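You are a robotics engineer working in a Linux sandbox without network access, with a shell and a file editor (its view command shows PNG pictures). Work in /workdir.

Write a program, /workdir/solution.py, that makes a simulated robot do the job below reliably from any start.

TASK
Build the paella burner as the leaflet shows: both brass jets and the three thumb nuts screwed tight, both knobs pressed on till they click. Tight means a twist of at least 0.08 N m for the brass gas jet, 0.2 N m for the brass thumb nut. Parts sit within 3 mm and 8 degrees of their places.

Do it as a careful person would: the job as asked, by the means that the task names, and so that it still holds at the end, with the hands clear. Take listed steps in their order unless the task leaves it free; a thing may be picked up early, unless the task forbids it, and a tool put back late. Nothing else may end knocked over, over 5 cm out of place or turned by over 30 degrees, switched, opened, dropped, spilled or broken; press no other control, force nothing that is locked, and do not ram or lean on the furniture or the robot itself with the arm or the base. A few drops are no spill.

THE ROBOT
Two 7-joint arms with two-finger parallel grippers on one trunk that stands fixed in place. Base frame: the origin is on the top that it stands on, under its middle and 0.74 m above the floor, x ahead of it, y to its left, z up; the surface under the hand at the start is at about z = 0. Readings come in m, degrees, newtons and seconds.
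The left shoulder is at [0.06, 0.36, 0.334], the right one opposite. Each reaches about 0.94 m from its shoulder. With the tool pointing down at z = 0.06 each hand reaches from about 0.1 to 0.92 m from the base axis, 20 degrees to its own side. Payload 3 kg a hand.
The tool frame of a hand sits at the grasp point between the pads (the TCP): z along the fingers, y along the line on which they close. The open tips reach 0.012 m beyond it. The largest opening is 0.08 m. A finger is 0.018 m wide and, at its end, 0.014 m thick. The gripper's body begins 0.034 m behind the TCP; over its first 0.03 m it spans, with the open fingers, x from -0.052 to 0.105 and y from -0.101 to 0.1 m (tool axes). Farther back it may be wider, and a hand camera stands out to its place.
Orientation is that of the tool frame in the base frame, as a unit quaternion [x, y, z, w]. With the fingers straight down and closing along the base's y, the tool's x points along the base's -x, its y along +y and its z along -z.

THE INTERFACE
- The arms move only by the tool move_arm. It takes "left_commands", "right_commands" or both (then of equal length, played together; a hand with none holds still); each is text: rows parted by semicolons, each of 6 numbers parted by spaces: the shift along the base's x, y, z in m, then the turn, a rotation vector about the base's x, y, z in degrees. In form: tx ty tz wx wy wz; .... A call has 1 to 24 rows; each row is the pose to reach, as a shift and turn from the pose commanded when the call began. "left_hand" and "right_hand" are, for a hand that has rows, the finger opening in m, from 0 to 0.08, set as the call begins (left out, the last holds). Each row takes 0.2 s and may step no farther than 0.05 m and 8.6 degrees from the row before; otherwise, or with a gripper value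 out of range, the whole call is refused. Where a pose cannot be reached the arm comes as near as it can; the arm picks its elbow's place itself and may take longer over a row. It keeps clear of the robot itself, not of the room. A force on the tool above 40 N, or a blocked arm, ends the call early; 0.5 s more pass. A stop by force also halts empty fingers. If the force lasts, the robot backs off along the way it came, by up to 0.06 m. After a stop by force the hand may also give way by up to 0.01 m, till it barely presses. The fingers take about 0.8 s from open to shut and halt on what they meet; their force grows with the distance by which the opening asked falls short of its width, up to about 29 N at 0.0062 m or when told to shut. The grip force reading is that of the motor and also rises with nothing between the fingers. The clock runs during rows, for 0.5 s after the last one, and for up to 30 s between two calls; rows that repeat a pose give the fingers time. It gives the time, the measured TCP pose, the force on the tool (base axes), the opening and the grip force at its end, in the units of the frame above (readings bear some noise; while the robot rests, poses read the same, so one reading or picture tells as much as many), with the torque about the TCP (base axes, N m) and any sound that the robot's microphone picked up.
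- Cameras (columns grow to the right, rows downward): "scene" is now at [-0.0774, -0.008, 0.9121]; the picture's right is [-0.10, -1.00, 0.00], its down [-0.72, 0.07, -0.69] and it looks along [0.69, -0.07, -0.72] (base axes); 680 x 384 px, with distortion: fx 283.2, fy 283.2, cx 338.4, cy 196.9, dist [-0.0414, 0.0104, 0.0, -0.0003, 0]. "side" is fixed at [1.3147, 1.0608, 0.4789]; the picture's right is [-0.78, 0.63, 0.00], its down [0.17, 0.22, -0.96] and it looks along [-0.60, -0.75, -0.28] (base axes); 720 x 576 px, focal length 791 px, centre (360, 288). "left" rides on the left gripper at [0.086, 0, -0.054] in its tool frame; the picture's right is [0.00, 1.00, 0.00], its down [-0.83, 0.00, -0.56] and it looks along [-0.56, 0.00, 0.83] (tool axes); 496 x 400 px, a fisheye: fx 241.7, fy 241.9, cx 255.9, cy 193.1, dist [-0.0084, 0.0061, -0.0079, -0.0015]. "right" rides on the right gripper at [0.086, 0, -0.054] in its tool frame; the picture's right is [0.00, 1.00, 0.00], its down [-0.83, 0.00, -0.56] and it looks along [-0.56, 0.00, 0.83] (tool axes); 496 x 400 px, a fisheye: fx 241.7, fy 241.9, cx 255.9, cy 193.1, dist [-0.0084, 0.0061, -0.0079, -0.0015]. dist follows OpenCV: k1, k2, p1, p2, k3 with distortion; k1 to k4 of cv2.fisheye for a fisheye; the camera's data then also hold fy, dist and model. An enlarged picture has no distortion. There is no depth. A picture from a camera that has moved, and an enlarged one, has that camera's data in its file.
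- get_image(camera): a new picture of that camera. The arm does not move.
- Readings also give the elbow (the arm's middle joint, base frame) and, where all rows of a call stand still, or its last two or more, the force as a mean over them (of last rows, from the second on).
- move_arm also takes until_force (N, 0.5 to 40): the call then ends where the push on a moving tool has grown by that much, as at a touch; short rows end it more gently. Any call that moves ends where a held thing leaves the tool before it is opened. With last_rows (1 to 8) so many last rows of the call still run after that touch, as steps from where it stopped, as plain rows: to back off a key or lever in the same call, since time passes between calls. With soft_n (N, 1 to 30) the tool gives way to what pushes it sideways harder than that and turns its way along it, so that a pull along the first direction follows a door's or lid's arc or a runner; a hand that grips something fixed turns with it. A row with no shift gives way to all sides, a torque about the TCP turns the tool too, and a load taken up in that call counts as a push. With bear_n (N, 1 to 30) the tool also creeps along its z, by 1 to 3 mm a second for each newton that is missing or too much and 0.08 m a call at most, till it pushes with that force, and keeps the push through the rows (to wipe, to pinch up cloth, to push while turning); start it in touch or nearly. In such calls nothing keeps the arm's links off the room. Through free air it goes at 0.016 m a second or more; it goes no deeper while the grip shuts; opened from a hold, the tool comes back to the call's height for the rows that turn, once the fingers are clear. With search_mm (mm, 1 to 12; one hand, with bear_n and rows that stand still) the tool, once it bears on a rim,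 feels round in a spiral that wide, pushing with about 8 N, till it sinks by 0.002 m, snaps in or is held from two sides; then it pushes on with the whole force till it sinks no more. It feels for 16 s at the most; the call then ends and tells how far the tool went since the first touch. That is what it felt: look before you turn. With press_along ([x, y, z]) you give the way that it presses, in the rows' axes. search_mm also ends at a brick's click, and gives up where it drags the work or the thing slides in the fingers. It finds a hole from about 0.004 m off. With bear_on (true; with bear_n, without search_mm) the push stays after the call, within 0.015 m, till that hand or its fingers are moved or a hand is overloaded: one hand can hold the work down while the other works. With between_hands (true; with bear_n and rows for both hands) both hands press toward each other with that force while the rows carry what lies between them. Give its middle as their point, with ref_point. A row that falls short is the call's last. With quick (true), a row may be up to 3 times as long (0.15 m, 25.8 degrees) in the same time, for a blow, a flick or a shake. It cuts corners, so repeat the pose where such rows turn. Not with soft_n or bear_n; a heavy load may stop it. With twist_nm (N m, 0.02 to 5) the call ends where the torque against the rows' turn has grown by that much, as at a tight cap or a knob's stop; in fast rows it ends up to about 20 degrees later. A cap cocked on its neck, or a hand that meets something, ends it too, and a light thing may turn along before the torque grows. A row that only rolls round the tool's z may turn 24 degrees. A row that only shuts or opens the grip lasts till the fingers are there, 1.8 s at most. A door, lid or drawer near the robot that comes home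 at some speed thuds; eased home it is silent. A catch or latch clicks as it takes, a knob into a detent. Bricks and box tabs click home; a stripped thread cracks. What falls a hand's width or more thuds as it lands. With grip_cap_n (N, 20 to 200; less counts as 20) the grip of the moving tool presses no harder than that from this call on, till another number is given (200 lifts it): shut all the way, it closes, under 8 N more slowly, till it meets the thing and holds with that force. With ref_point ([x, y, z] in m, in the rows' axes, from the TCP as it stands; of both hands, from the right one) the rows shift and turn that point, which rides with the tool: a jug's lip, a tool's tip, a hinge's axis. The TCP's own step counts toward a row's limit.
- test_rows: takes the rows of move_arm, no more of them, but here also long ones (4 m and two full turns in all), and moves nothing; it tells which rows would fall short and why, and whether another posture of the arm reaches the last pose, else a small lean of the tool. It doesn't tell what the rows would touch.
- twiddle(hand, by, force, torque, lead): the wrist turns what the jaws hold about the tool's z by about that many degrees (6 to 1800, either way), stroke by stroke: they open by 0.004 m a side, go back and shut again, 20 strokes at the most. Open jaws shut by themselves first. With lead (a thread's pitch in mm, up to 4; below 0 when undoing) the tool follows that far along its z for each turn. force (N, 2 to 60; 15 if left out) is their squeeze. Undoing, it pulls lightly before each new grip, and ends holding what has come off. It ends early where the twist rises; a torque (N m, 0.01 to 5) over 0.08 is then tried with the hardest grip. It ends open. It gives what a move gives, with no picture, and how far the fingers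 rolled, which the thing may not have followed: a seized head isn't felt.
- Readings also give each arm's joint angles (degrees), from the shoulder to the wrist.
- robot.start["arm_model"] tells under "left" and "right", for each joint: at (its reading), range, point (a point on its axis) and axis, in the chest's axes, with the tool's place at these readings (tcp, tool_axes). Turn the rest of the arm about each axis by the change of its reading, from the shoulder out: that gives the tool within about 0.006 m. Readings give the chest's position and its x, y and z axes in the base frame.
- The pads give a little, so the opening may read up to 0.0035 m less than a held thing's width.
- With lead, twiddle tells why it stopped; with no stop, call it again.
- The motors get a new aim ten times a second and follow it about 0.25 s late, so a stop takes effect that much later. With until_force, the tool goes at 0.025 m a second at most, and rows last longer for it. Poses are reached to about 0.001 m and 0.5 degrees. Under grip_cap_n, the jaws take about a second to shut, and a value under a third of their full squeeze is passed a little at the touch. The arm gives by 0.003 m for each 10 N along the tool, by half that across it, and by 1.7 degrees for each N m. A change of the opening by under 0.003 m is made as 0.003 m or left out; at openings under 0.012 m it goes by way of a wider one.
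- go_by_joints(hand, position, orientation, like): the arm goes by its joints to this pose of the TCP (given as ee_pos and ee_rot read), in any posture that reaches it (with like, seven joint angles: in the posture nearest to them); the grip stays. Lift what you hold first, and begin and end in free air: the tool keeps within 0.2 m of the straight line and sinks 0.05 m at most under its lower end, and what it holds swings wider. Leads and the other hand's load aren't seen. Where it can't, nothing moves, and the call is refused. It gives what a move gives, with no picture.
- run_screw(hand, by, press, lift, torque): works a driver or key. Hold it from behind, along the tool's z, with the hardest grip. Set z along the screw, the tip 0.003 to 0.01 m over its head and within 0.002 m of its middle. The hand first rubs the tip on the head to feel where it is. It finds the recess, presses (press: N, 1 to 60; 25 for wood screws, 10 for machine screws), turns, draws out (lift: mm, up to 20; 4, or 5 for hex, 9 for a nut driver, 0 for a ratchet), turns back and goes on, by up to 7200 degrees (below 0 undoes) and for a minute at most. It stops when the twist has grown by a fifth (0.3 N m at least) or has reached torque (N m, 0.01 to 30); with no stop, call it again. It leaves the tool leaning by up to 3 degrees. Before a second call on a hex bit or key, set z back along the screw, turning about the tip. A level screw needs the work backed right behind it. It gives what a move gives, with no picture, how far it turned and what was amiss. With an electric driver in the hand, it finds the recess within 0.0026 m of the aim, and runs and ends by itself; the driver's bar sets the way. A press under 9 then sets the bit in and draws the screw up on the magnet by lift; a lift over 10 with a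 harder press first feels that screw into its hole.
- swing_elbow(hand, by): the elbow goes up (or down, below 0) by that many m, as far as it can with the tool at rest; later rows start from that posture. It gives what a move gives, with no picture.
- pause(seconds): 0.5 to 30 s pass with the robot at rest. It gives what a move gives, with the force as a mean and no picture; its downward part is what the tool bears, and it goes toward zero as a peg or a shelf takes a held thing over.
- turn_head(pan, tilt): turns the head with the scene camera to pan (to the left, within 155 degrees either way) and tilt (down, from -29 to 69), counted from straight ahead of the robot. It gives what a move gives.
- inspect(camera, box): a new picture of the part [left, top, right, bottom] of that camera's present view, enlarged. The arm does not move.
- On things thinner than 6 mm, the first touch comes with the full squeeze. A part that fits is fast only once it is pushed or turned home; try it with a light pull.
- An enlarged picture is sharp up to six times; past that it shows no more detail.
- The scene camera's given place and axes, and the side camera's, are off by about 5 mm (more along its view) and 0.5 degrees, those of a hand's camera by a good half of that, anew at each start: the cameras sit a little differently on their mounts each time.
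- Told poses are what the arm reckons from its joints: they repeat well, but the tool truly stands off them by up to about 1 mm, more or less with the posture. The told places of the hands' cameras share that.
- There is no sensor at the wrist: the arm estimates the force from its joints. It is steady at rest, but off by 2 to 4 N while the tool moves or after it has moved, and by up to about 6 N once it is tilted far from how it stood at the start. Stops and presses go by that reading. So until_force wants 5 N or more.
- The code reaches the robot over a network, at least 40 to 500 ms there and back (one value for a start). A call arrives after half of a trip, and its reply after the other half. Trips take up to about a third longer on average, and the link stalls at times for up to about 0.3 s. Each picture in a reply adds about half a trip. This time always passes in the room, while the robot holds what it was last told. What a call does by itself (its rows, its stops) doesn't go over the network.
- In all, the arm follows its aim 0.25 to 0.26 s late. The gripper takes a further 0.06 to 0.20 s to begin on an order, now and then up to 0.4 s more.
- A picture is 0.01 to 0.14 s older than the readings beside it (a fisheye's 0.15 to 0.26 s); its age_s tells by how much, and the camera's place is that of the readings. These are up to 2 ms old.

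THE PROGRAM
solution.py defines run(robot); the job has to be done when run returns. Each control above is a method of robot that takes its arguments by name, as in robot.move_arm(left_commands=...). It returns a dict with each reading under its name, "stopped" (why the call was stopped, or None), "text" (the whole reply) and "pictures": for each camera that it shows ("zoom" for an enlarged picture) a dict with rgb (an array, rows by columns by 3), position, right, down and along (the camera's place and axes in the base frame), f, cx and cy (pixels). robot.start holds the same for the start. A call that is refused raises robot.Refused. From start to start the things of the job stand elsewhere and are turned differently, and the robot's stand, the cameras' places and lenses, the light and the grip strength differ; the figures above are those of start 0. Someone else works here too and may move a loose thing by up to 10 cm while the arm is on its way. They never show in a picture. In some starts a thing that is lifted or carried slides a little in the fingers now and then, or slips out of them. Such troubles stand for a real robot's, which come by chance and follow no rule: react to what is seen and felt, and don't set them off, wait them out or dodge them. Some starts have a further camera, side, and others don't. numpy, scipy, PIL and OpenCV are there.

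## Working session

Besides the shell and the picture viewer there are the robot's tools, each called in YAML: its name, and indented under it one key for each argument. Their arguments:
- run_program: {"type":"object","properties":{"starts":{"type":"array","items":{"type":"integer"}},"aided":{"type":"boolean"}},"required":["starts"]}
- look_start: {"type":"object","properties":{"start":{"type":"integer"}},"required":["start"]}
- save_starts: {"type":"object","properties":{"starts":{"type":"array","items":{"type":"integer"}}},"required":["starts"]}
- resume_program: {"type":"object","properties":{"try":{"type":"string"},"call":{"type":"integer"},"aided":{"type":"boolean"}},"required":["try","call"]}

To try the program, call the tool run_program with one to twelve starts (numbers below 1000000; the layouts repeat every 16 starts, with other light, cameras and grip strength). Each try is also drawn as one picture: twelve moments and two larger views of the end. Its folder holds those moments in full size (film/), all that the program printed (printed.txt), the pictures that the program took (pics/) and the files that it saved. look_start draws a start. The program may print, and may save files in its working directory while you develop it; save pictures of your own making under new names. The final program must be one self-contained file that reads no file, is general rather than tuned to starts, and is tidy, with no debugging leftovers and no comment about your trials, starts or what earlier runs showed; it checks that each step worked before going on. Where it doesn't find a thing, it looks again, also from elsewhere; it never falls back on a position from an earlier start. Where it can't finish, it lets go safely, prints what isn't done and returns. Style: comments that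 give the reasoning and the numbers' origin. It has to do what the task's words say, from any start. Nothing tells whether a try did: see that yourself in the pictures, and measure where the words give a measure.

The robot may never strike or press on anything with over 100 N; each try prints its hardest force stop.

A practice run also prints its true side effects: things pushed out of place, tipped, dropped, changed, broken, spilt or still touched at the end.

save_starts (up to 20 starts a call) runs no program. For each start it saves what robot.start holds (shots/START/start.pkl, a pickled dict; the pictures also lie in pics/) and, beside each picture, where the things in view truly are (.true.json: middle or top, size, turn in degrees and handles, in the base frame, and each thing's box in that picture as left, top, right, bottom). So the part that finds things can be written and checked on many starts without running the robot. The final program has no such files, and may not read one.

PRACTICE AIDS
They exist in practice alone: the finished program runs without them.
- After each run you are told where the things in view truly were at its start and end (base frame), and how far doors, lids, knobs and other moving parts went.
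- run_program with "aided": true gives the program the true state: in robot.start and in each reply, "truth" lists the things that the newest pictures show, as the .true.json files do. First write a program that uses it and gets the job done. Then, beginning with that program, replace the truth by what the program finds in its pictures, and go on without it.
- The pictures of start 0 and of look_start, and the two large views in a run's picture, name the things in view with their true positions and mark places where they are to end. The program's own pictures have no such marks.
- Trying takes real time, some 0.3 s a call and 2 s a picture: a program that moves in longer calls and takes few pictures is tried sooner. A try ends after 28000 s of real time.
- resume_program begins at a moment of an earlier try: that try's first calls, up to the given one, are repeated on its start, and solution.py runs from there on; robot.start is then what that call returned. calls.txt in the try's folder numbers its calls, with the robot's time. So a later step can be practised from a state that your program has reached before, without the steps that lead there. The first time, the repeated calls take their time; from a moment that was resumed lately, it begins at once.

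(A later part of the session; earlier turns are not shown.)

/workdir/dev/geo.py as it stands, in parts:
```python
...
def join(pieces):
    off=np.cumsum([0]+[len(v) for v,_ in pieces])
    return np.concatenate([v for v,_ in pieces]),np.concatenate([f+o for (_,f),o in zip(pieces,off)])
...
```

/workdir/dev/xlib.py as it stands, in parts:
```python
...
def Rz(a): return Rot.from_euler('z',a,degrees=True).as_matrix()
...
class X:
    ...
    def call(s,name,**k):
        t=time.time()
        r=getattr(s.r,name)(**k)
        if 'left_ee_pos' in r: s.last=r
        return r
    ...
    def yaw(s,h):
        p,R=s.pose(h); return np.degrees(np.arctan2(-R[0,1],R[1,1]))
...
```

```bash
cd /workdir/runs; cat $(ls -d 0*_start1 | tail -1)/printed.txt | cut -c1-250
```

```text
big 5.9 err [-0.5  0.  -0.1] yaw 0.16 [0.0, -0.002] [-2.1, -0.8, 0.9] None
   pause 7.2 err [-0.5  0.2 -0.1] yaw -0.08 [0.0, 0.002] [-2.3, -0.9, 0.8] None
   pause 8.5 err [-0.5  0.2 -0.1] yaw -0.08 [0.0, 0.002] [-2.3, -0.8, 0.6] None
   pause 9.8 err [-0.5  0.2 -0.1] yaw -0.08 [0.0, 0.002] [-2.2, -1.0, 0.7] None
   pause 11.1 err [-0.5  0.2 -0.1] yaw -0.08 [0.0, 0.002] [-2.3, -1.0, 0.8] None
down50 12.5 err [-0.4  0.3  0. ] yaw 0.00 [-0.001, -0.001] [-0.8, -0.7, 1.8] None
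   pause 13.8 err [-0.4  0.2  0.1] yaw -0.08 [0.001, 0.001] [0.0, -0.4, 1.4] None
   pause 15.1 err [-0.4  0.2  0.1] yaw -0.08 [0.001, 0.001] [-0.2, -0.5, 1.3] None
   pause 16.4 err [-0.4  0.2  0.1] yaw -0.08 [0.001, 0.001] [0.0, -0.5, 1.3] None
down20 slow 18.6 err [-0.2  0.2 -0.2] yaw -0.08 [0.001, 0.001] [-1.0, 0.3, 1.3] None
   pause 19.9 err [-0.2  0.2 -0.2] yaw -0.08 [0.001, 0.001] [-0.8, 0.5, 1.2] None
   pause 21.2 err [-0.2  0.2 -0.2] yaw -0.08 [0.001, 0.001] [-0.9, 0.5, 1.5] None
x+.5 22.4 err [-0.2  0.2 -0.1] yaw -0.08 [0.001, 0.001] [-1.3, -0.3, 1.7] None
   pause 23.7 err [-0.2  0.2  0. ] yaw -0.08 [0.001, 0.001] [-1.3, -0.3, 1.7] None
y-.5 24.9 err [-0.1 -0.5  0. ] yaw -0.08 [0.001, 0.001] [-1.4, -0.4, 1.3] None
   pause 26.2 err [-0.1 -0.5  0. ] yaw -0.08 [0.001, 0.001] [-1.2, -0.5, 1.3] None
.2 .2 27.4 err [ 0.1 -0.7  0. ] yaw -0.08 [0.001, 0.001] [-1.4, -0.4, 1.1] None
   pause 28.7 err [ 0.1 -0.7  0. ] yaw -0.08 [0.001, 0.001] [-1.4, -0.5, 1.2] None
yaw.5 29.9 err [ 0.1 -0.2  0. ] yaw -0.18 [-0.001, -0.001] [-0.6, 0.3, 1.3] None
   pause 31.2 err [ 0.   0.1 -0.1] yaw -0.18 [-0.001, -0.001] [-0.5, 0.2, 1.3] None
down10 34.0 err [0.  0.2 0.2] yaw -0.18 [-0.001, -0.001] [-1.4, -0.3, 2.2] None
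   pause 35.3 err [0.  0.2 0.3] yaw -0.18 [-0.001, -0.001] [-1.4, -0.2, 2.1] None
yaw 37.8 err [0.1 0.1 0.1] yaw 0.13 [0.0, 0.002] [-2.1, -1.0, 1.0] None
   pause 39.1 err [0.2 0.2 0.1] yaw 0.02 [0.0, 0.002] [-2.5, -1.0, 0.8] None
   pause 40.5 err [0.2 0.2 0.1] yaw 0.02 [0.0, 0.002] [-2.5, -0.9, 1.1] None
yaw 41.9 err [0.1 0.3 0.1] yaw 0.16 [0.001, 0.0] [-1.9, -0.9, 1.2] None
   pause 43.1 err [0.1 0.4 0.1] yaw -0.16 [-0.001, 0.0] [-2.1, -0.4, 1.5] None
   pause 44.5 err [0.1 0.4 0.1] yaw -0.16 [-0.001, 0.0] [-1.9, -0.3, 1.5] None
toJ 46.5 err [ 0.  -0.4  0. ] yaw -0.08 [0.001, -0.001] [-3.5, -0.4, 3.1] None
   pause 47.8 err [-0.1  0.3  0.3] yaw -0.08 [0.0, -0.001] [-3.4, -0.2, 2.6] None
down 51.0 err [-0.4 -0.2  0.5] yaw -0.16 [-0.001, -0.002] [-2.7, -2.3, 2.8] None
   pause 52.3 err [-0.4 -0.2  0.5] yaw -0.16 [0.0, -0.001] [-2.5, -2.3, 2.8] None
shut 53.7 err [-0.4 -0.2  0.5] yaw -0.16 [0.0, -0.001] [-2.7, -2.3, 2.9] None
up 55.3 err [-0.7  0.1 -0.1] yaw -0.16 [0.0, -0.002] [-2.7, -0.1, -0.7] None
over 59.3 err [-0.1 -1.  -0.1] yaw -0.02 [-0.003, -0.002] [-0.6, 0.0, 1.8] None
hover 63.5 err [-0.   0.1 -0.3] yaw -0.02 [0.001, -0.002] [-1.9, -1.6, 1.9] None
   pause 64.8 err [-0.1  0.  -0.3] yaw -0.02 [0.001, -0.002] [-1.8, -1.4, 1.9] None
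touch 67.7 err [-0.2 -0.1  4.4] yaw -0.02 [0.0, -0.001] [-1.0, -0.5, 3.0] stopped in row 11 (right hand): the force on the tool changed by as much as was asked; the commanded pose now lies on the row's line, as far along as the tool got
touch t 67.7 [0.5749, -0.031, 0.0352] yaw 145.0 w 0.0142 gf 31.9 F [-1.0, -0.5, 3.0] T [0.22, -0.11, 0.35] stop stopped in row 11 (right hand): the force on the tool changed by as much as was asked; the commanded pose now lies on the row's line, as f
tw0 t 74.6 [0.5754, -0.0308, 0.0352] yaw 70.0 w 0.0245 gf 0.0 F [-1.1, -2.1, 0.4] T [0.38, -0.15, 0.14] stop None ['fingers rolled: 75.0', 'strokes: 2']
tw1 t 84.6 [0.5749, -0.0311, 0.0348] yaw 70.0 w 0.0241 gf 0.1 F [-2.2, -2.0, 1.9] T [0.39, -0.35, 0.01] stop None ['fingers rolled: 75.0', 'strokes: 2']
tw2 t 94.0 [0.575, -0.0309, 0.0351] yaw 70.0 w 0.0243 gf 0.2 F [-2.0, -2.4, 2.4] T [0.36, -0.17, 0.22] stop None ['fingers rolled: 75.0', 'strokes: 2']
tw3 t 103.0 [0.5748, -0.0312, 0.0346] yaw 69.8 w 0.0245 gf 0.2 F [-0.7, -3.0, 1.4] T [0.6, -0.3, -0.01] stop None ['fingers rolled: 75.0', 'strokes: 2']
tw4 t 112.7 [0.5749, -0.0308, 0.0353] yaw 70.0 w 0.0241 gf 0.0 F [-1.8, -0.9, 2.2] T [0.13, -0.25, -0.07] stop None ['fingers rolled: 75.0', 'strokes: 2']
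tw5 t 122.0 [0.5748, -0.0314, 0.0345] yaw 70.0 w 0.0243 gf 0.2 F [-2.0, -1.2, 1.2] T [0.29, -0.37, 0.01] stop None ['fingers rolled: 75.0', 'strokes: 2']
tw6 t 131.1 [0.5747, -0.0312, 0.0346] yaw 69.9 w 0.0245 gf 0.1 F [-2.6, -1.8, 1.4] T [0.39, -0.36, 0.02] stop None ['fingers rolled: 75.0', 'strokes: 2']
tw7 t 140.7 [0.5748, -0.0314, 0.0341] yaw 70.0 w 0.0241 gf 0.0 F [-3.3, -1.9, 1.9] T [0.47, -0.43, 0.02] stop None ['fingers rolled: 75.0', 'strokes: 2']
tw8 t 149.8 [0.5748, -0.0312, 0.0344] yaw 69.9 w 0.0241 gf 0.0 F [-1.3, -1.1, 1.4] T [0.23, -0.28, 0.11] stop None ['fingers rolled: 75.0', 'strokes: 2']
tw9 t 159.1 [0.5748, -0.0314, 0.0336] yaw 70.2 w 0.0245 gf 0.1 F [-1.0, -1.1, 0.4] T [0.28, -0.23, 0.25] stop None ['fingers rolled: 75.0', 'strokes: 2']
tw10 t 169.2 [0.575, -0.0309, 0.0337] yaw 69.9 w 0.0239 gf 0.1 F [-3.6, -1.1, 0.3] T [0.37, -0.47, 0.14] stop None ['fingers rolled: 75.0', 'strokes: 2']
tw11 t 178.5 [0.5745, -0.032, 0.0339] yaw 70.0 w 0.0241 gf 0.1 F [-0.8, -1.3, -0.1] T [0.34, -0.17, 0.11] stop None ['fingers rolled: 75.0', 'strokes: 2']
tw12 t 188.4 [0.575, -0.0309, 0.0334] yaw 70.0 w 0.0243 gf 0.2 F [-2.7, -1.9, 0.7] T [0.47, -0.36, 0.1] stop None ['fingers rolled: 75.0', 'strokes: 2']
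tw13 t 198.0 [0.5743, -0.0315, 0.0331] yaw 70.0 w 0.0239 gf 0.1 F [-0.9, -0.4, 0.9] T [0.2, -0.29, 0.08] stop None ['fingers rolled: 75.0', 'strokes: 2']
tw14 t 208.6 [0.5748, -0.0313, 0.0337] yaw 70.2 w 0.0234 gf 0.0 F [-2.4, -1.8, 0.0] T [0.28, -0.42, 0.09] stop None ['fingers rolled: 75.0', 'strokes: 2']
tw15 t 226.4 [0.5741, -0.0321, 0.0343] yaw 59.3 w 0.0243 gf 0.0 F [-1.7, -0.5, 0.5] T [0.36, -0.36, 0.1] stop None ['fingers rolled: 75.0', 'strokes: 3']
tw16 t 244.7 [0.5742, -0.0312, 0.0343] yaw 113.8 w 0.0245 gf 0.0 F [-0.8, -2.9, 0.0] T [0.44, -0.21, 0.04] stop the twist at the wrist rose to the torque asked for ['fingers rolled: 55.0', 'strokes: 2', 'stopped: the twist at the wrist rose to the to
```

```bash
cd /workdir/dev && tail -12 ../runs/008_start1/calls.txt; cat > e5.py <<'EOF'
def run(robot):
    x=X(robot); h='right'
    B=np.array([0.49885,-0.07478,0.00085]); S=B+Rz(-0.1+30)@[0.088,0,0]
    x.rep(h,'start')
    def roll(d,n,**k): return x.call('move_arm',right_commands='; '.join('0 0 0 0 0 %.2f'%(d*(i+1)/n) for i in range(n)),**k)
    for rep in range(3):
        x.call('move_arm',right_commands='0 0 0 0 0 0',right_hand=0.0); x.rep(h,'shut')
        for i in range(16):
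            r=roll(-5,3); print(i,'%.1f'%x.yaw(h),r[h+'_wrist_torque'],r[h+'_wrist_force'],r[h+'_grip_width'],r['stopped'],[l for l in r['text'].split('\n') if 'sound' in l or 'hear' in l])
        x.call('move_arm',right_commands='0 0 0 0 0 0',right_hand=0.024)
        roll(145-x.yaw(h),4)
EOF
cat xlib.py e5.py > ../solution.py
```

```text
71 198.0 s twiddle
72 199.6 s move_arm
73 208.6 s twiddle
74 210.2 s move_arm
75 226.4 s twiddle
76 226.7 s inspect
77 228.7 s move_arm
78 244.7 s twiddle
79 245.1 s inspect
80 246.8 s move_arm
81 247.1 s inspect
82 247.7 s inspect
```

```bash
cd /workdir; ls; ls dev runs; cat dev/xlib.py; cat dev/e5.py
```

```text
dev
pics
runs
shots
solution.py
start0
dev:
Pb.pkl
Pb2.pkl
Pb3.pkl
Pl.pkl
e1.py
e2.py
e3.py
e4.py
e5.py
geo.py
m.png
m1.png
mbase.py
mont.py
mparts.py
o0.png
o1.png
o2.png
o3.png
o4.png
o5.png
o6.png
o7.png
t1.py
t2.py
t3.py
t4.py
xlib.py

runs:
002_start1
003_start1
004_start1
005_start1
006_start1
007_start1
008_start1
import numpy as np, time, pickle, math
from scipy.spatial.transform import Rotation as Rot
from PIL import Image
DOWN=np.diag([-1.,1.,-1.])
def Rz(a): return Rot.from_euler('z',a,degrees=True).as_matrix()
def Ry(a): return Rot.from_euler('y',a,degrees=True).as_matrix()
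def Rx(a): return Rot.from_euler('x',a,degrees=True).as_matrix()
CAMP=np.array([0.086,0,-0.054]); CAMA=np.array([-0.5611,0,0.8277])
class X:
    def __init__(s,robot):
        s.r=robot; s.last=robot.start; s.n=0; s.log=[]
    def pose(s,h):
        return np.array(s.last[h+'_ee_pos']),Rot.from_quat(s.last[h+'_ee_rot']).as_matrix()
    def call(s,name,**k):
        t=time.time()
        r=getattr(s.r,name)(**k)
        if 'left_ee_pos' in r: s.last=r
        return r
    def go(s,h,p,R=None,step=0.045,astep=8,hold=1,**k):
        while True:
            p0,R0=s.pose(h)
            if R is None: R=R0
            d=np.array(p)-p0; w=Rot.from_matrix(R@R0.T).as_rotvec(degrees=True)
            n=max(1,int(math.ceil(max(np.linalg.norm(d)/step,np.linalg.norm(w)/astep))))
            m=min(n,24-hold)
            rows=[np.r_[d,w]*(i+1)/n for i in range(m)]
            rows+=[rows[-1]]*hold
            r=s.call('move_arm',**{h+'_commands':'; '.join(' '.join('%.5f'%v for v in q) for q in rows)},**k)
            if m==n or r['stopped']: 
                if r['stopped']: print('STOP',r['stopped'])
                return r
    def view(s,h,target,yaw,tilt,dist):
        # tilt: camera axis from vertical
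        R=Rz(yaw)@Ry(34.13-tilt)@DOWN
        c=np.array(target)-dist*(R@CAMA)
        return c-R@CAMP,R
    def snap(s,cam,name,box=None):
        r=s.call('inspect',camera=cam,box=box) if box is not None else s.call('get_image',camera=cam)
        p=dict(r['pictures']['zoom' if box is not None else cam])
        Image.fromarray(p['rgb']).save(name+'.png')
        p.pop('rgb'); p['name']=name; p['cam']=cam; p['box']=box
        for h in ('left','right'):
            p[h+'_pos']=s.last[h+'_ee_pos']; p[h+'_rot']=s.last[h+'_ee_rot']; p[h+'_w']=s.last[h+'_grip_width']; p[h+'_q']=s.last[h+'_joint angles']
        s.log.append(p); pickle.dump(s.log,open('log.pkl','wb'))
        return r
    def box(s,h,P,rad):
        c=s.r.start['pictures'][h]
        p,R=s.pose(h)
        q=R.T@(np.array(P)-p)-CAMP
        v=np.array([q[1],q@np.array([-0.8277,0,-0.5611]),q@CAMA])
        d=np.linalg.norm(v); th=np.arccos(v[2]/d); k=c['dist']
        td=th*(1+k[0]*th**2+k[1]*th**4+k[2]*th**6+k[3]*th**8)
        n=max(np.hypot(v[0],v[1]),1e-9)
        u,w=c['cx']+c['f']*td*v[0]/n,c['cy']+c['fy']*td*v[1]/n
        r=max(c['f']*rad/d,20)
        return [int(max(0,u-r)),int(max(0,w-r)),int(min(495,u+r)),int(min(399,w+r))]
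    def at(s,h,name,P,rad):
        b=s.box(h,P,rad)
        try: return s.snap(h,name,b)
        except s.r.Refused as e: print(name,b,e)
    def yaw(s,h):
        p,R=s.pose(h); return np.degrees(np.arctan2(-R[0,1],R[1,1]))
    def rep(s,h,tag,r=None):
        r=r or s.last
        extra=[l for l in r['text'].split('\n') if not l.startswith(('left','right','chest','head','t:'))]
        print(tag,'t',r['t'],r[h+'_ee_pos'],'yaw %.1f'%s.yaw(h),'w',r[h+'_grip_width'],'gf',r[h+'_gripper_force'],'F',r[h+'_wrist_force'],'T',r[h+'_wrist_torque'],'stop',r['stopped'],extra)
    def sidezoom(s,name,P,rad):
        c=s.r.start['pictures']['side']; q=np.array(P)-c['position']; d=q@c['along']
        u,v=c['cx']+c['f']*(q@c['right'])/d,c['cy']+c['f']*(q@c['down'])/d; r=c['f']*rad/d
        s.snap('side',name,[int(max(0,u-r*1.25)),int(max(0,v-r)),int(min(719,u+r*1.25)),int(min(575,v+r))])
def run(robot):
    x=X(robot); h='right'
    B=np.array([0.49885,-0.07478,0.00085]); S=B+Rz(-0.1+30)@[0.088,0,0]
    x.rep(h,'start')
    def roll(d,n,**k): return x.call('move_arm',right_commands='; '.join('0 0 0 0 0 %.2f'%(d*(i+1)/n) for i in range(n)),**k)
    for rep in range(3):
        x.call('move_arm',right_commands='0 0 0 0 0 0',right_hand=0.0); x.rep(h,'shut')
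        for i in range(16):
            r=roll(-5,3); print(i,'%.1f'%x.yaw(h),r[h+'_wrist_torque'],r[h+'_wrist_force'],r[h+'_grip_width'],r['stopped'],[l for l in r['text'].split('\n') if 'sound' in l or 'hear' in l])
        x.call('move_arm',right_commands='0 0 0 0 0 0',right_hand=0.024)
        roll(145-x.yaw(h),4)
```

```bash
cd /workdir; cat dev/geo.py; cat dev/mbase.py; cat dev/mparts.py
```

```text
import numpy as np, cv2, pickle
from scipy.spatial.transform import Rotation as Rot
from scipy.ndimage import map_coordinates
from PIL import Image
def Rz(a): return Rot.from_euler('z',a,degrees=True).as_matrix()
def polar(r,a): return np.array([r*np.cos(np.radians(a)),r*np.sin(np.radians(a)),0.])
def loft(rings,closed=False):
    rings=np.asarray(rings,float); m,n,_=rings.shape
    i,j=np.meshgrid(np.arange(m if closed else m-1),np.arange(n),indexing='ij')
    a,b,c,d=i*n+j,i*n+(j+1)%n,(i+1)%m*n+(j+1)%n,(i+1)%m*n+j
    F=np.r_[np.stack([a,b,c],-1).reshape(-1,3),np.stack([a,c,d],-1).reshape(-1,3)]
    V=rings.reshape(-1,3)
    if not closed:
        k=np.arange(n)
        F=np.r_[F,np.c_[np.full(n,m*n),(k+1)%n,k],np.c_[np.full(n,m*n+1),(m-1)*n+k,(m-1)*n+(k+1)%n]]
        V=np.r_[V,[rings[0].mean(0),rings[-1].mean(0)]]
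    return V,F
def lathe(profile,at=(0,0,0),n=32,closed=False):
    a=np.arange(n)*2*np.pi/n
    return loft([np.c_[r*np.cos(a),r*np.sin(a),np.full(n,z)]+at for r,z in profile],closed)
def square(profile,at=(0,0,0),yaw=0,closed=False):
    u=np.array([[1,1],[-1,1],[-1,-1],[1,-1]])
    return loft([np.c_[u*[hx,hy],np.full(4,z)]@Rz(yaw).T+at for hx,hy,z in profile],closed)
def join(pieces):
    off=np.cumsum([0]+[len(v) for v,_ in pieces])
    return np.concatenate([v for v,_ in pieces]),np.concatenate([f+o for (_,f),o in zip(pieces,off)])
class Mesh:
    def __init__(s,pieces):
        s.V,s.F=join(pieces)
        e=np.concatenate([s.F[:,[0,1]],s.F[:,[1,2]],s.F[:,[2,0]]]); f=np.tile(np.arange(len(s.F)),3)
        e.sort(1); o=np.lexsort(e.T)
        s.E=e[o][::2]; s.EF=f[o].reshape(-1,2)
        T=s.V[s.F]; N=np.cross(T[:,1]-T[:,0],T[:,2]-T[:,0]); s.N=N/(np.linalg.norm(N,axis=1,keepdims=True)+1e-15)
        s.crease=(s.N[s.EF[:,0]]*s.N[s.EF[:,1]]).sum(1)<np.cos(np.radians(28))
a_=np.radians(34.24); MR=np.array([[0,1,0],[-np.cos(a_),0,-np.sin(a_)],[-np.sin(a_),0,np.cos(a_)]]).T; MP=np.array([0.0861,0,-0.0548])
class View:
    def __init__(s,p,rgb):
        s.p=np.array(p['position']); R=np.c_[p['right'],p['down'],p['along']]
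        s.R=Rot.from_matrix(R).as_matrix(); s.f=p['f']; s.c=np.array([p['cx'],p['cy']]); s.rgb=rgb
        if p['cam'] in ('left','right'):
            s.Rt=s.R@MR.T; s.p=np.array(p[p['cam']+'_pos'])+s.Rt@MP
        s.img=cv2.GaussianBlur(np.sqrt(rgb.astype(np.float32)+4)*16,(0,0),0.8); s.name=p.get('name'); s.meta=p
    def cam(s,cal):
        return s.p+s.R@cal[:3], s.R@Rot.from_rotvec(cal[3:6]).as_matrix()
    def proj(s,P,cal):
        p,R=s.cam(cal); q=(P-p)@R
        return q[...,:2]/np.maximum(q[...,2:],1e-3)*s.f*(1+cal[6])+s.c-OFF-cal[7],q[...,2]
OFF=0.5
def hidden(uv,z,tri,tz,eps):
    lo,hi=tri.min(1),tri.max(1)
    k=(tz.min(1)>0.01)&(hi>uv.min(0)).all(1)&(lo<uv.max(0)).all(1)
    tri,tz,lo,hi=tri[k],tz[k],lo[k],hi[k]
    i,j=np.nonzero((uv[:,None,0]>=lo[:,0])&(uv[:,None,0]<=hi[:,0])&(uv[:,None,1]>=lo[:,1])&(uv[:,None,1]<=hi[:,1]))
    d=tri[j]-uv[i,None]
    w=d[:,[1,2,0],0]*d[:,[2,0,1],1]-d[:,[1,2,0],1]*d[:,[2,0,1],0]
    w=w/(w.sum(1,keepdims=True)+1e-12)
    hit=(w>=0).all(1)&(1/np.maximum((w/tz[j]).sum(1),1e-9)<z[i]-eps)
    out=np.zeros(len(uv),bool); out[i[hit]]=True
    return out
def samples(mesh,W,view,cal,others=(),gap=5,rng=np.random.default_rng(0)):
    p,R=view.cam(cal); uv,z=view.proj(W,cal)
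    T=W[mesh.F]; front=(np.cross(T[:,1]-T[:,0],T[:,2]-T[:,0])*(p-T[:,0])).sum(1)>0
    fa,fb=front[mesh.EF].T
    E=mesh.E[(fa!=fb)|(mesh.crease&fa&fb)]
    E=E[(z[E]>0.02).all(1)]
    L=np.minimum(np.linalg.norm(uv[E[:,0]]-uv[E[:,1]],axis=1),2000); cum=np.r_[0,np.cumsum(L)]
    at=np.arange(gap/2,cum[-1],gap); k=np.searchsorted(cum,at)-1; t=((at-cum[k])/L[k])[:,None]; E=E[k]
    P=W[E[:,0]]*(1-t)+W[E[:,1]]*t; q,qz=view.proj(P,cal)
    ok=(q>4).all(1)&(q<np.array(view.rgb.shape[1::-1])-5).all(1)
    E,t,q,qz=E[ok],t[ok],q[ok],qz[ok]
    if not len(E): return E,t,q,q
    ok=~hidden(q,qz,uv[mesh.F[front]],z[mesh.F[front]],0.0012)
    for OV,OF in others:
        ou,oz=view.proj(OV,cal); ok&=~hidden(q,qz,ou[OF],oz[OF],0.0012)
    E,t,q=E[ok],t[ok],q[ok]
    d=uv[E[:,1]]-uv[E[:,0]]; n=np.c_[-d[:,1],d[:,0]]/np.linalg.norm(d,axis=1,keepdims=True)
    return E,t,q,n
def search(view,q,n,L,thr=2.0):
    s=np.arange(-L-1.5,L+1.51,0.5); tt=np.c_[-n[:,1],n[:,0]]
    pr=0
    for o in (-1.5,0,1.5):
        xy=(q[:,None]+s[None,:,None]*n[:,None]+o*tt[:,None]).astype(np.float32)
        pr=pr+cv2.remap(view.img,xy[...,0],xy[...,1],cv2.INTER_CUBIC,borderMode=cv2.BORDER_REPLICATE)/3
    g=np.linalg.norm(pr[:,2:]-pr[:,:-2],axis=2)/np.sqrt(3); s=s[1:-1]
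    pk=(g[:,1:-1]>=g[:,:-2])&(g[:,1:-1]>g[:,2:])&(g[:,1:-1]>thr)
    sc=pk*np.sqrt(g[:,1:-1])*np.exp(-0.5*(s[1:-1]/(0.6*L))**2)
    k=sc.argmax(1)+1; i=np.arange(len(q)); a,b,c=g[i,k-1],g[i,k],g[i,k+1]
    d=s[k]+0.25*(a-c)/np.minimum(a-2*b+c,-1e-6)
    return d,np.where(sc.max(1)>0,b,0)
def fingers(meta):
    h=meta['cam']; p=np.array(meta[h+'_pos']); R=Rot.from_quat(meta[h+'_rot']).as_matrix(); w=meta[h+'_w']/2
    ps=[square([(0.02,0.03,-0.04),(0.014,0.012,0.014)],(0,sg*(w+0.008),0)) for sg in (-1,1)]+[square([(0.03,0.11,-0.1),(0.03,0.11,-0.034)])]
    V,F=join(ps); return V@R.T+p,F
def load(run,pred):
    out=[]
    for p in pickle.load(open(f'/workdir/runs/{run}/log.pkl','rb')):
        if pred(p['name']): out.append(View(p,np.array(Image.open(f'/workdir/runs/{run}/{p["name"]}.png').convert('RGB'))))
    return out
def overlay(view,mesh,W,cal,out,scale=2):
    E,t,q,n=samples(mesh,W,view,cal,[fingers(view.meta)],gap=2.5)
    im=cv2.resize(view.rgb,None,fx=scale,fy=scale,interpolation=cv2.INTER_CUBIC)
    im=(255*(im/255.)**0.7).astype(np.uint8)
    for u,v in (q+0.5)*scale-0.5: im[int(round(v)),int(round(u))]=(255,0,255) if im[int(round(v)),int(round(u))].mean()>130 else (255,255,0)
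    Image.fromarray(im).save(out)
def measure(build,P,free,views,Ls,viewsig=None,verbose=True,steps={},others=None):
    """build(P)->pieces in the robot frame (m); P has c0..c5 for the camera. per-view translation with prior viewsig"""
    keys=list(free); nv=len(views); dv=np.zeros((nv,3))
    for v,d in zip(views,dv): d[:]=getattr(v,'dv',0)
    calof=lambda P:np.array([P.get('c%d'%i,0) for i in range(8)])*np.r_[[1e-3]*3,[np.pi/180]*3,0.01,1]
    P0=dict(P)
    for L in Ls:
        mesh=Mesh(build(P)); cal=calof(P)
        Ws=[];cs=[]
        for k in keys:
            Q=dict(P); Q[k]+=0.01; Ws.append(join(build(Q))[0] if k[0]!='c' or not k[1:].isdigit() else mesh.V); cs.append(calof(Q))
        Js=[];rs=[];gs=[]
        for vi,v in enumerate(views):
            sh=dv[vi]*1e-3
            E,t,q,n=samples(mesh,mesh.V+sh,v,cal,[fingers(v.meta)]+(others or []))
            if len(E)<5: continue
            d,g=search(v,q,n,L); ok=g>0; E,t,q,n,d,g=E[ok],t[ok],q[ok],n[ok],d[ok],g[ok]
            pt=lambda W:W[E[:,0]]*(1-t)+W[E[:,1]]*t+sh
            J=np.zeros((len(E),len(keys)+3*nv))
            for i,(W,c) in enumerate(zip(Ws,cs)): J[:,i]=((v.proj(pt(W),c)[0]-q)*n).sum(1)/0.01
            for a in range(3): J[:,len(keys)+3*vi+a]=((v.proj(pt(mesh.V)+np.eye(3)[a]*1e-5,cal)[0]-q)*n).sum(1)/0.01
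            Js.append(J); rs.append(d); gs.append(g)
        J=np.concatenate(Js); r=np.concatenate(rs); g=np.concatenate(gs)
        pri=np.r_[[1/free[k] for k in keys],[1/(viewsig or 1e-4)]*(3*nv)]; cur=np.r_[[P[k]-P0[k] for k in keys],dv.ravel()]
        x=np.zeros(J.shape[1])
        for it in range(6):
            e=r-J@x; w=g/(g+4)/(1+(e/(0.25*L))**2)**2*0.2
            H=J.T@(J*w[:,None])+np.diag(pri**2); x=np.linalg.solve(H,J.T@(w*r)-pri**2*cur)
        for i,k in enumerate(keys): P[k]+=x[i]
        dv+=x[len(keys):].reshape(-1,3)
        if verbose: print('L',L,'n',len(r),'med',np.median(abs(r-J@x)).round(3),flush=True)
    sd=np.sqrt(np.diag(np.linalg.inv(H)))
    print(' '.join(f'{k}={P[k]:.3f}({s:.2f})' for k,s in zip(keys,sd)))
    for v,d in zip(views,dv): v.dv=d.copy()
    return P
def calof(P): return np.array([P.get('c%d'%i,0) for i in range(8)])*np.r_[[1e-3]*3,[np.pi/180]*3,0.01,1]
def placed(pieces,P,pre=''):
    R=Rz(P[pre+'yaw']); t=np.array([P[pre+'x'],P[pre+'y'],P[pre+'z']])
    return [((v@R.T+t)*1e-3,f) for v,f in pieces]
from geo import *
def base(P):
    g=type('o',(),P); ps=[]
    ps.append(lathe([(g.R-1,0),(g.R,1),(g.R,g.zd-g.bd),(g.R-g.bd,g.zd)],n=96))
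    for r,a in ((g.r1,-g.a1),(g.r2,g.a2)):
        ps.append(lathe([(g.bossr,g.zd),(g.bossr,g.bossz-g.bossb),(g.bossr-g.bossb,g.bossz)],polar(r,a)))
        ps.append(lathe([(g.str,g.bossz),(g.str,g.stz-g.stc),(g.sttr,g.stz)],polar(r,a),n=24))
    for r,a in ((g.r1,90),(g.r1,210),(g.r2,150),(g.r2,270)):
        ps.append(lathe([(g.sor,g.zd),(g.sor,g.soz-g.sob),(g.sor-g.sob,g.soz),(g.soi,g.soz),(g.soh,g.soz-g.soc),(g.soh,g.soz-14)],polar(r,a)))
    for a in (60,180,300):
        ps.append(lathe([(g.por,g.zd),(g.por,g.poz-g.pob),(g.por-g.pob,g.poz)],polar(g.rp,a)))
        ps.append(square([(g.sq,g.sq,g.poz),(g.sq,g.sq,g.sqz)],polar(g.rp,a),a))
        ps.append(lathe([(g.scr,g.sqz),(g.scr,g.scz-g.scc),(g.sctr,g.scz)],polar(g.rp,a),n=24))
    for a in (0,120,240):
        for sg in (-1,1): ps.append(lathe([(g.pir,g.zd),(g.pir,g.piz-g.pic),(g.pitr,g.piz)],polar(g.rg,a+sg*g.ag),n=24))
    ps.append(square([(g.bx,g.by,g.bz0),(g.bx,g.by,g.bz)],(g.ba,0,0)))
    for sg in (-1,1): ps.append(lathe([(g.spr,g.bz),(g.spr,g.spz-g.spc),(g.sptr,g.spz)],(g.spa,sg*g.spb,0),n=24))
    return placed(ps,P)
P=dict(x=498,y=-76,z=0,yaw=0,R=146,zd=6,bd=1,r1=40,r2=88,a1=30,a2=30,bossr=11.5,bossz=14,bossb=0.5,str=3,stz=23,stc=1.2,sttr=2,sor=10,soz=40,sob=0.7,soi=7,soh=6,soc=1,
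 por=10.5,poz=62,pob=1,rp=125,sq=5.5,sqz=73,scr=3,scz=89,scc=1.2,sctr=2,pir=2.5,piz=26,pic=2,pitr=1.5,rg=136,ag=33,bx=24,by=65,bz0=0,bz=30,ba=176,spr=3,spz=42,spc=2,sptr=2,spa=178,spb=35,c0=0,c1=0,c2=0,c3=0,c4=0,c5=0)
if __name__=='__main__':
    views=load('006_start1',lambda n:n[0]=='b' and n.endswith('_w'))
    P=measure(base,P,dict(x=5,y=5,z=2,yaw=2,c0=3,c1=3,c2=3,c3=.4,c4=.4,c5=.4),views,[8,6,4,3])
    P=measure(base,P,{k:(3 if k[0]!='c' else 3) for k in 'x y yaw c0 c1 c2 c3 c4 c5 R r1 r2 bossz soz poz rp sqz scz piz rg ag bx by bz ba spz spa spb'.split()},views,[6,5,4,3,3,2,2])
    pickle.dump(P,open('Pb.pkl','wb'))
    m=Mesh(base(P))
    for i in (0,3): overlay(views[i],m,m.V,calof(P),f'o{i}.png')
from geo import *
def G(P): return type('o',(),P)
def jet(P):
    g=G(P); return placed([lathe([(g.r,0),(g.r,g.h1),(g.rt,g.h)])],P)
def collar(P):
    g=G(P); return placed([lathe([(g.ri,0),(g.r-g.b,0),(g.r,g.b),(g.r,g.h-g.b),(g.r-g.b,g.h),(g.ri+g.c,g.h),(g.ri,g.h-g.c)],n=48,closed=True)],P)
def nut(P):
    g=G(P); return placed([lathe([(g.rf,0),(g.rf,g.hf),(g.r,g.hf+0.01),(g.r,g.h-g.b),(g.r-g.b2,g.h),(g.ri+g.c,g.h),(g.ri,g.h-g.c),(g.ri,2)])],P)
def knob(P):
    g=G(P); return placed([lathe([(g.r0,0),(g.r,g.h-g.b),(g.r-g.b2,g.h)])],P)
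def rest(P):
    g=G(P)
    return placed([square([(g.i,g.i,0),(g.o,g.o,0),(g.o,g.o,g.h),(g.i,g.i,g.h)],closed=True),
      square([((g.x1-g.o)/2,g.w,0),((g.x1-g.o)/2,g.w,g.ha)],((g.x1+g.o)/2,0,0)),
      square([((g.x2-g.x1)/2,g.w2,0),((g.x2-g.x1)/2,g.w2,g.ht)],((g.x2+g.x1)/2,0,0))],P)
def guard(P):
    g=G(P); a=np.linspace(-g.ae,g.ae,24)
    out=np.array([polar(g.ro,t) for t in a]+[polar(g.ri,t) for t in a[::-1]])-[135,0,0]
    V,F=loft([out+[0,0,g.z0],out+[0,0,g.h]]); n=48
    k=np.arange(23); cap=np.r_[np.c_[k,k+1,n-2-k],np.c_[k,n-2-k,n-1-k]]
    ps=[(V[:-2],np.r_[F[:-2*n],cap[:,::-1],cap+n])]
    for s in (-1,1): ps.append(lathe([(g.ti,0),(g.tr,0),(g.tr,g.th-g.b),(g.tr-g.b,g.th),(g.ti+g.c,g.th),(g.ti,g.th-g.c)],polar(g.rg,s*g.ag)-[135,0,0],closed=True))
    return placed(ps,P)
def ring(P,nd):
    g=G(P); t=np.arange(24)*2*np.pi/24
    ps=[lathe(np.c_[g.R+g.r*np.cos(t),g.zc+g.r*np.sin(t)],n=96,closed=True)]
    ps.append(lathe([(g.sr,0),(g.sr,g.hb0)],polar(g.R0,0)))
    ps.append(lathe([(g.br,g.hb0),(g.br,g.hb1-g.bb),(g.br-g.bb,g.hb1)],polar(g.R0,0)))
    for a in (120,240):
        ps.append(lathe([(g.pr,g.pz),(g.pr,g.hp0)],polar(g.R0,a),n=24))
        ps.append(lathe([(g.fr,g.hp0),(g.fr,g.hp1)],polar(g.R0,a),n=24))
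    for i in range(nd):
        ps.append(lathe([(g.dr,g.dz-0.5),(g.dr,g.dz)],polar(g.dR,g.da+i*360/nd),n=8))
    return placed(ps,P)
```

View /workdir/start0/pics/000_scene.png

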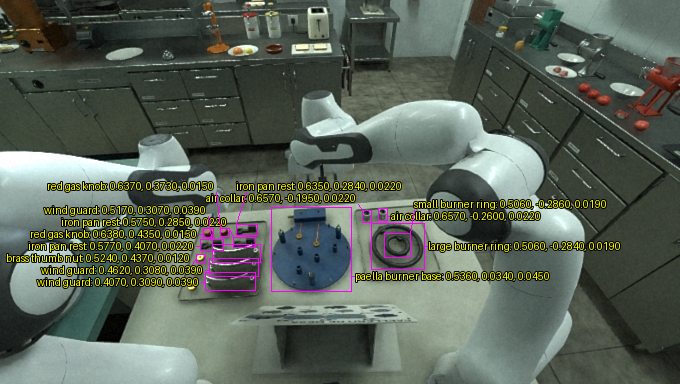

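View /workdir/start0/pics/000_side.png

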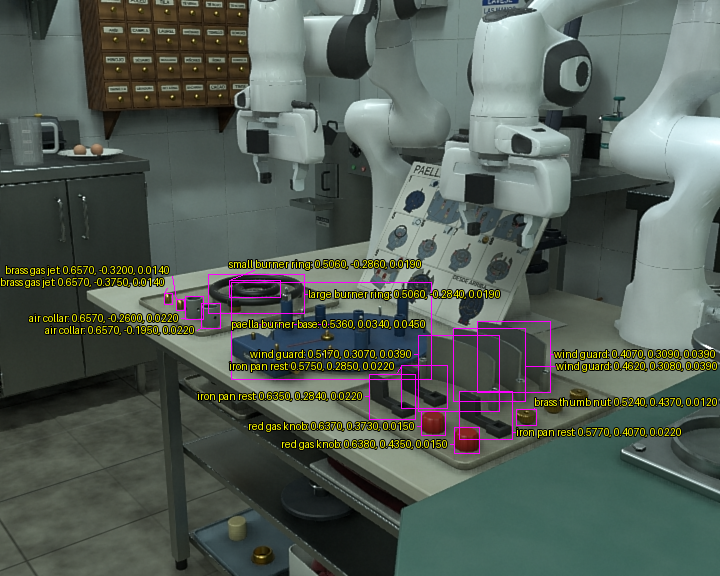

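resume_program:
  try: "008_start1"
  call: 74

```text
start 1: the program ran to its end; ended at 291 s after 57 calls; force stops 0; side effects: none; picture: runs/009_start1/film.png
truly, at the start (base frame, m): paella burner base middle [0.525, -0.075, 0.045], turned 90.0 degrees; air collar middle [0.657, -0.36, 0.022], turned 90.0 degrees; small burner ring middle [0.506, -0.386, 0.019], turned -30.0 degrees; air collar middle [0.657, -0.295, 0.022], turned 90.0 degrees; large burner ring middle [0.506, -0.384, 0.019], turned 30.0 degrees; iron pan rest middle [0.599, 0.178, 0.022], turned 90.0 degrees; wind guard middle [0.541, 0.199, 0.039], turned 90.0 degrees; iron pan rest middle [0.599, 0.3, 0.022], turned 90.0 degrees; wind guard middle [0.486, 0.199, 0.039], turned 90.0 degrees; iron pan rest middle [0.659, 0.178, 0.022], turned 90.0 degrees; wind guard middle [0.431, 0.199, 0.039], turned 90.0 degrees; brass gas jet middle [0.657, -0.475, 0.014], turned 90.0 degrees; red gas knob middle [0.659, 0.267, 0.015], turned 90.0 degrees; brass gas jet middle [0.657, -0.42, 0.014], turned 90.0 degrees; red gas knob middle [0.659, 0.329, 0.015], turned 90.0 degrees; brass thumb nut middle [0.545, 0.329, 0.012], turned 90.0 degrees
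truly, at the end (base frame, m): paella burner base middle [0.525, -0.075, 0.045], turned 90.0 degrees; air collar middle [0.657, -0.36, 0.022], turned 90.0 degrees; small burner ring middle [0.506, -0.386, 0.019], turned -30.0 degrees; air collar middle [0.657, -0.295, 0.022], turned 90.0 degrees; large burner ring middle [0.506, -0.384, 0.019], turned 30.0 degrees; iron pan rest middle [0.599, 0.178, 0.022], turned 90.0 degrees; wind guard middle [0.541, 0.199, 0.039], turned 90.0 degrees; iron pan rest middle [0.599, 0.3, 0.022], turned 90.0 degrees; wind guard middle [0.486, 0.199, 0.039], turned 90.0 degrees; iron pan rest middle [0.659, 0.178, 0.022], turned 90.0 degrees; wind guard middle [0.431, 0.199, 0.039], turned 90.0 degrees; brass gas jet middle [0.574, -0.031, 0.027], turned 145.0 degrees; red gas knob middle [0.659, 0.267, 0.015], turned 90.0 degrees; brass gas jet middle [0.657, -0.42, 0.014], turned 90.0 degrees; red gas knob middle [0.659, 0.329, 0.015], turned 90.0 degrees; brass thumb nut middle [0.545, 0.329, 0.012], turned 90.0 degrees
 -1.4, -1.0] 0.0139 None []
11 85.1 [0.26, -0.16, 0.17] [-0.7, -1.4, 0.9] 0.0139 None []
12 79.9 [0.38, -0.23, 0.18] [-1.3, -2.7, 3.4] 0.0137 None []
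13 74.8 [0.35, -0.36, 0.18] [-1.6, -3.1, 2.9] 0.0135 None []
14 69.9 [0.39, -0.42, 0.24] [-3.2, -1.3, 1.8] 0.0137 None []
15 65.2 [0.41, -0.54, 0.43] [-3.0, -1.9, 0.8] 0.0139 None []
shut t 238.2 [0.5741, -0.0311, 0.0341] yaw 144.8 w 0.014 gf 32.7 F [-3.3, -2.7, 1.6] T [0.34, -0.3, 0.03] stop None []
0 140.1 [0.4, -0.24, 0.2] [-2.1, -1.7, 1.4] 0.0139 None []
1 135.1 [0.35, -0.21, 0.25] [-1.2, -2.4, 2.5] 0.0139 None []
2 130.1 [0.31, -0.3, 0.05] [-1.7, -1.0, 0.3] 0.0139 None []
3 125.1 [0.59, -0.16, 0.14] [-0.5, -3.3, 0.6] 0.0137 None []
4 120.2 [0.29, -0.36, 0.07] [-3.1, -0.7, 1.4] 0.0137 None []
5 115.1 [0.18, -0.51, 0.26] [-3.0, 0.3, 0.5] 0.0139 None []
6 110.2 [0.13, -0.18, 0.14] [-2.2, 0.6, 0.5] 0.0139 None []
7 105.2 [0.17, -0.28, 0.22] [-0.6, -0.8, 1.2] 0.0139 None []
8 100.0 [0.15, -0.09, 0.02] [-0.1, 1.4, 1.0] 0.014 None []
9 95.1 [0.27, -0.28, 0.08] [-0.8, -0.3, 2.7] 0.014 None []
10 90.0 [0.2, -0.36, 0.26] [-1.5, -0.8, 2.8] 0.0139 None []
11 85.2 [0.17, -0.4, 0.31] [-0.7, -0.6, 1.7] 0.0139 None []
12 80.2 [0.37, -0.26, 0.17] [-1.8, -1.7, 2.7] 0.0137 None []
13 74.9 [0.15, -0.49, 0.13] [-3.1, -0.9, 2.1] 0.0135 None []
14 70.4 [0.07, -0.35, 0.15] [-3.0, 0.4, 1.4] 0.0137 None []
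15 65.3 [0.36, -0.44, 0.3] [-1.8, -2.0, 0.6] 0.0139 None []
shut t 265.0 [0.5743, -0.0311, 0.0339] yaw 145.1 w 0.014 gf 31.8 F [-3.2, -1.3, 0.1] T [0.58, -0.35, 0.03] stop None []
0 140.3 [0.49, -0.4, 0.13] [-2.2, -1.2, 1.4] 0.014 None []
1 135.3 [0.47, -0.56, 0.22] [-3.5, -2.5, 0.9] 0.0139 None []
2 130.1 [0.38, -0.5, 0.13] [-3.7, -1.2, 4.1] 0.0139 None []
3 125.2 [0.4, -0.36, 0.33] [-0.7, -2.1, 2.1] 0.0137 None []
4 120.4 [0.17, -0.14, 0.27] [-0.5, -0.5, 1.4] 0.0135 None []
5 115.3 [-0.03, -0.35, 0.26] [-0.1, 1.1, 0.7] 0.0139 None []
6 110.4 [0.24, -0.58, 0.21] [-3.6, -1.1, 2.8] 0.0139 None []
7 105.4 [0.34, -0.37, 0.25] [-1.4, -1.4, 2.7] 0.0139 None []
8 100.4 [0.26, -0.49, 0.19] [-2.5, -0.3, 1.4] 0.014 None []
9 95.3 [0.38, -0.18, 0.13] [-1.1, -2.1, 0.9] 0.014 None []
10 90.2 [0.44, -0.37, 0.13] [-2.9, -2.6, 1.0] 0.0139 None []
11 85.2 [0.48, -0.39, 0.09] [-1.0, -3.1, 1.5] 0.0139 None []
12 80.4 [0.49, -0.2, 0.24] [-1.2, -2.2, 1.1] 0.0137 None []
13 75.0 [0.36, -0.27, 0.14] [-1.7, -2.1, 2.7] 0.0135 None []
14 70.0 [0.31, -0.05, 0.35] [-0.3, -0.5, 1.9] 0.0137 None []
15 65.3 [0.12, -0.2, 0.22] [0.7, 0.5, 1.4] 0.0139 None []
```

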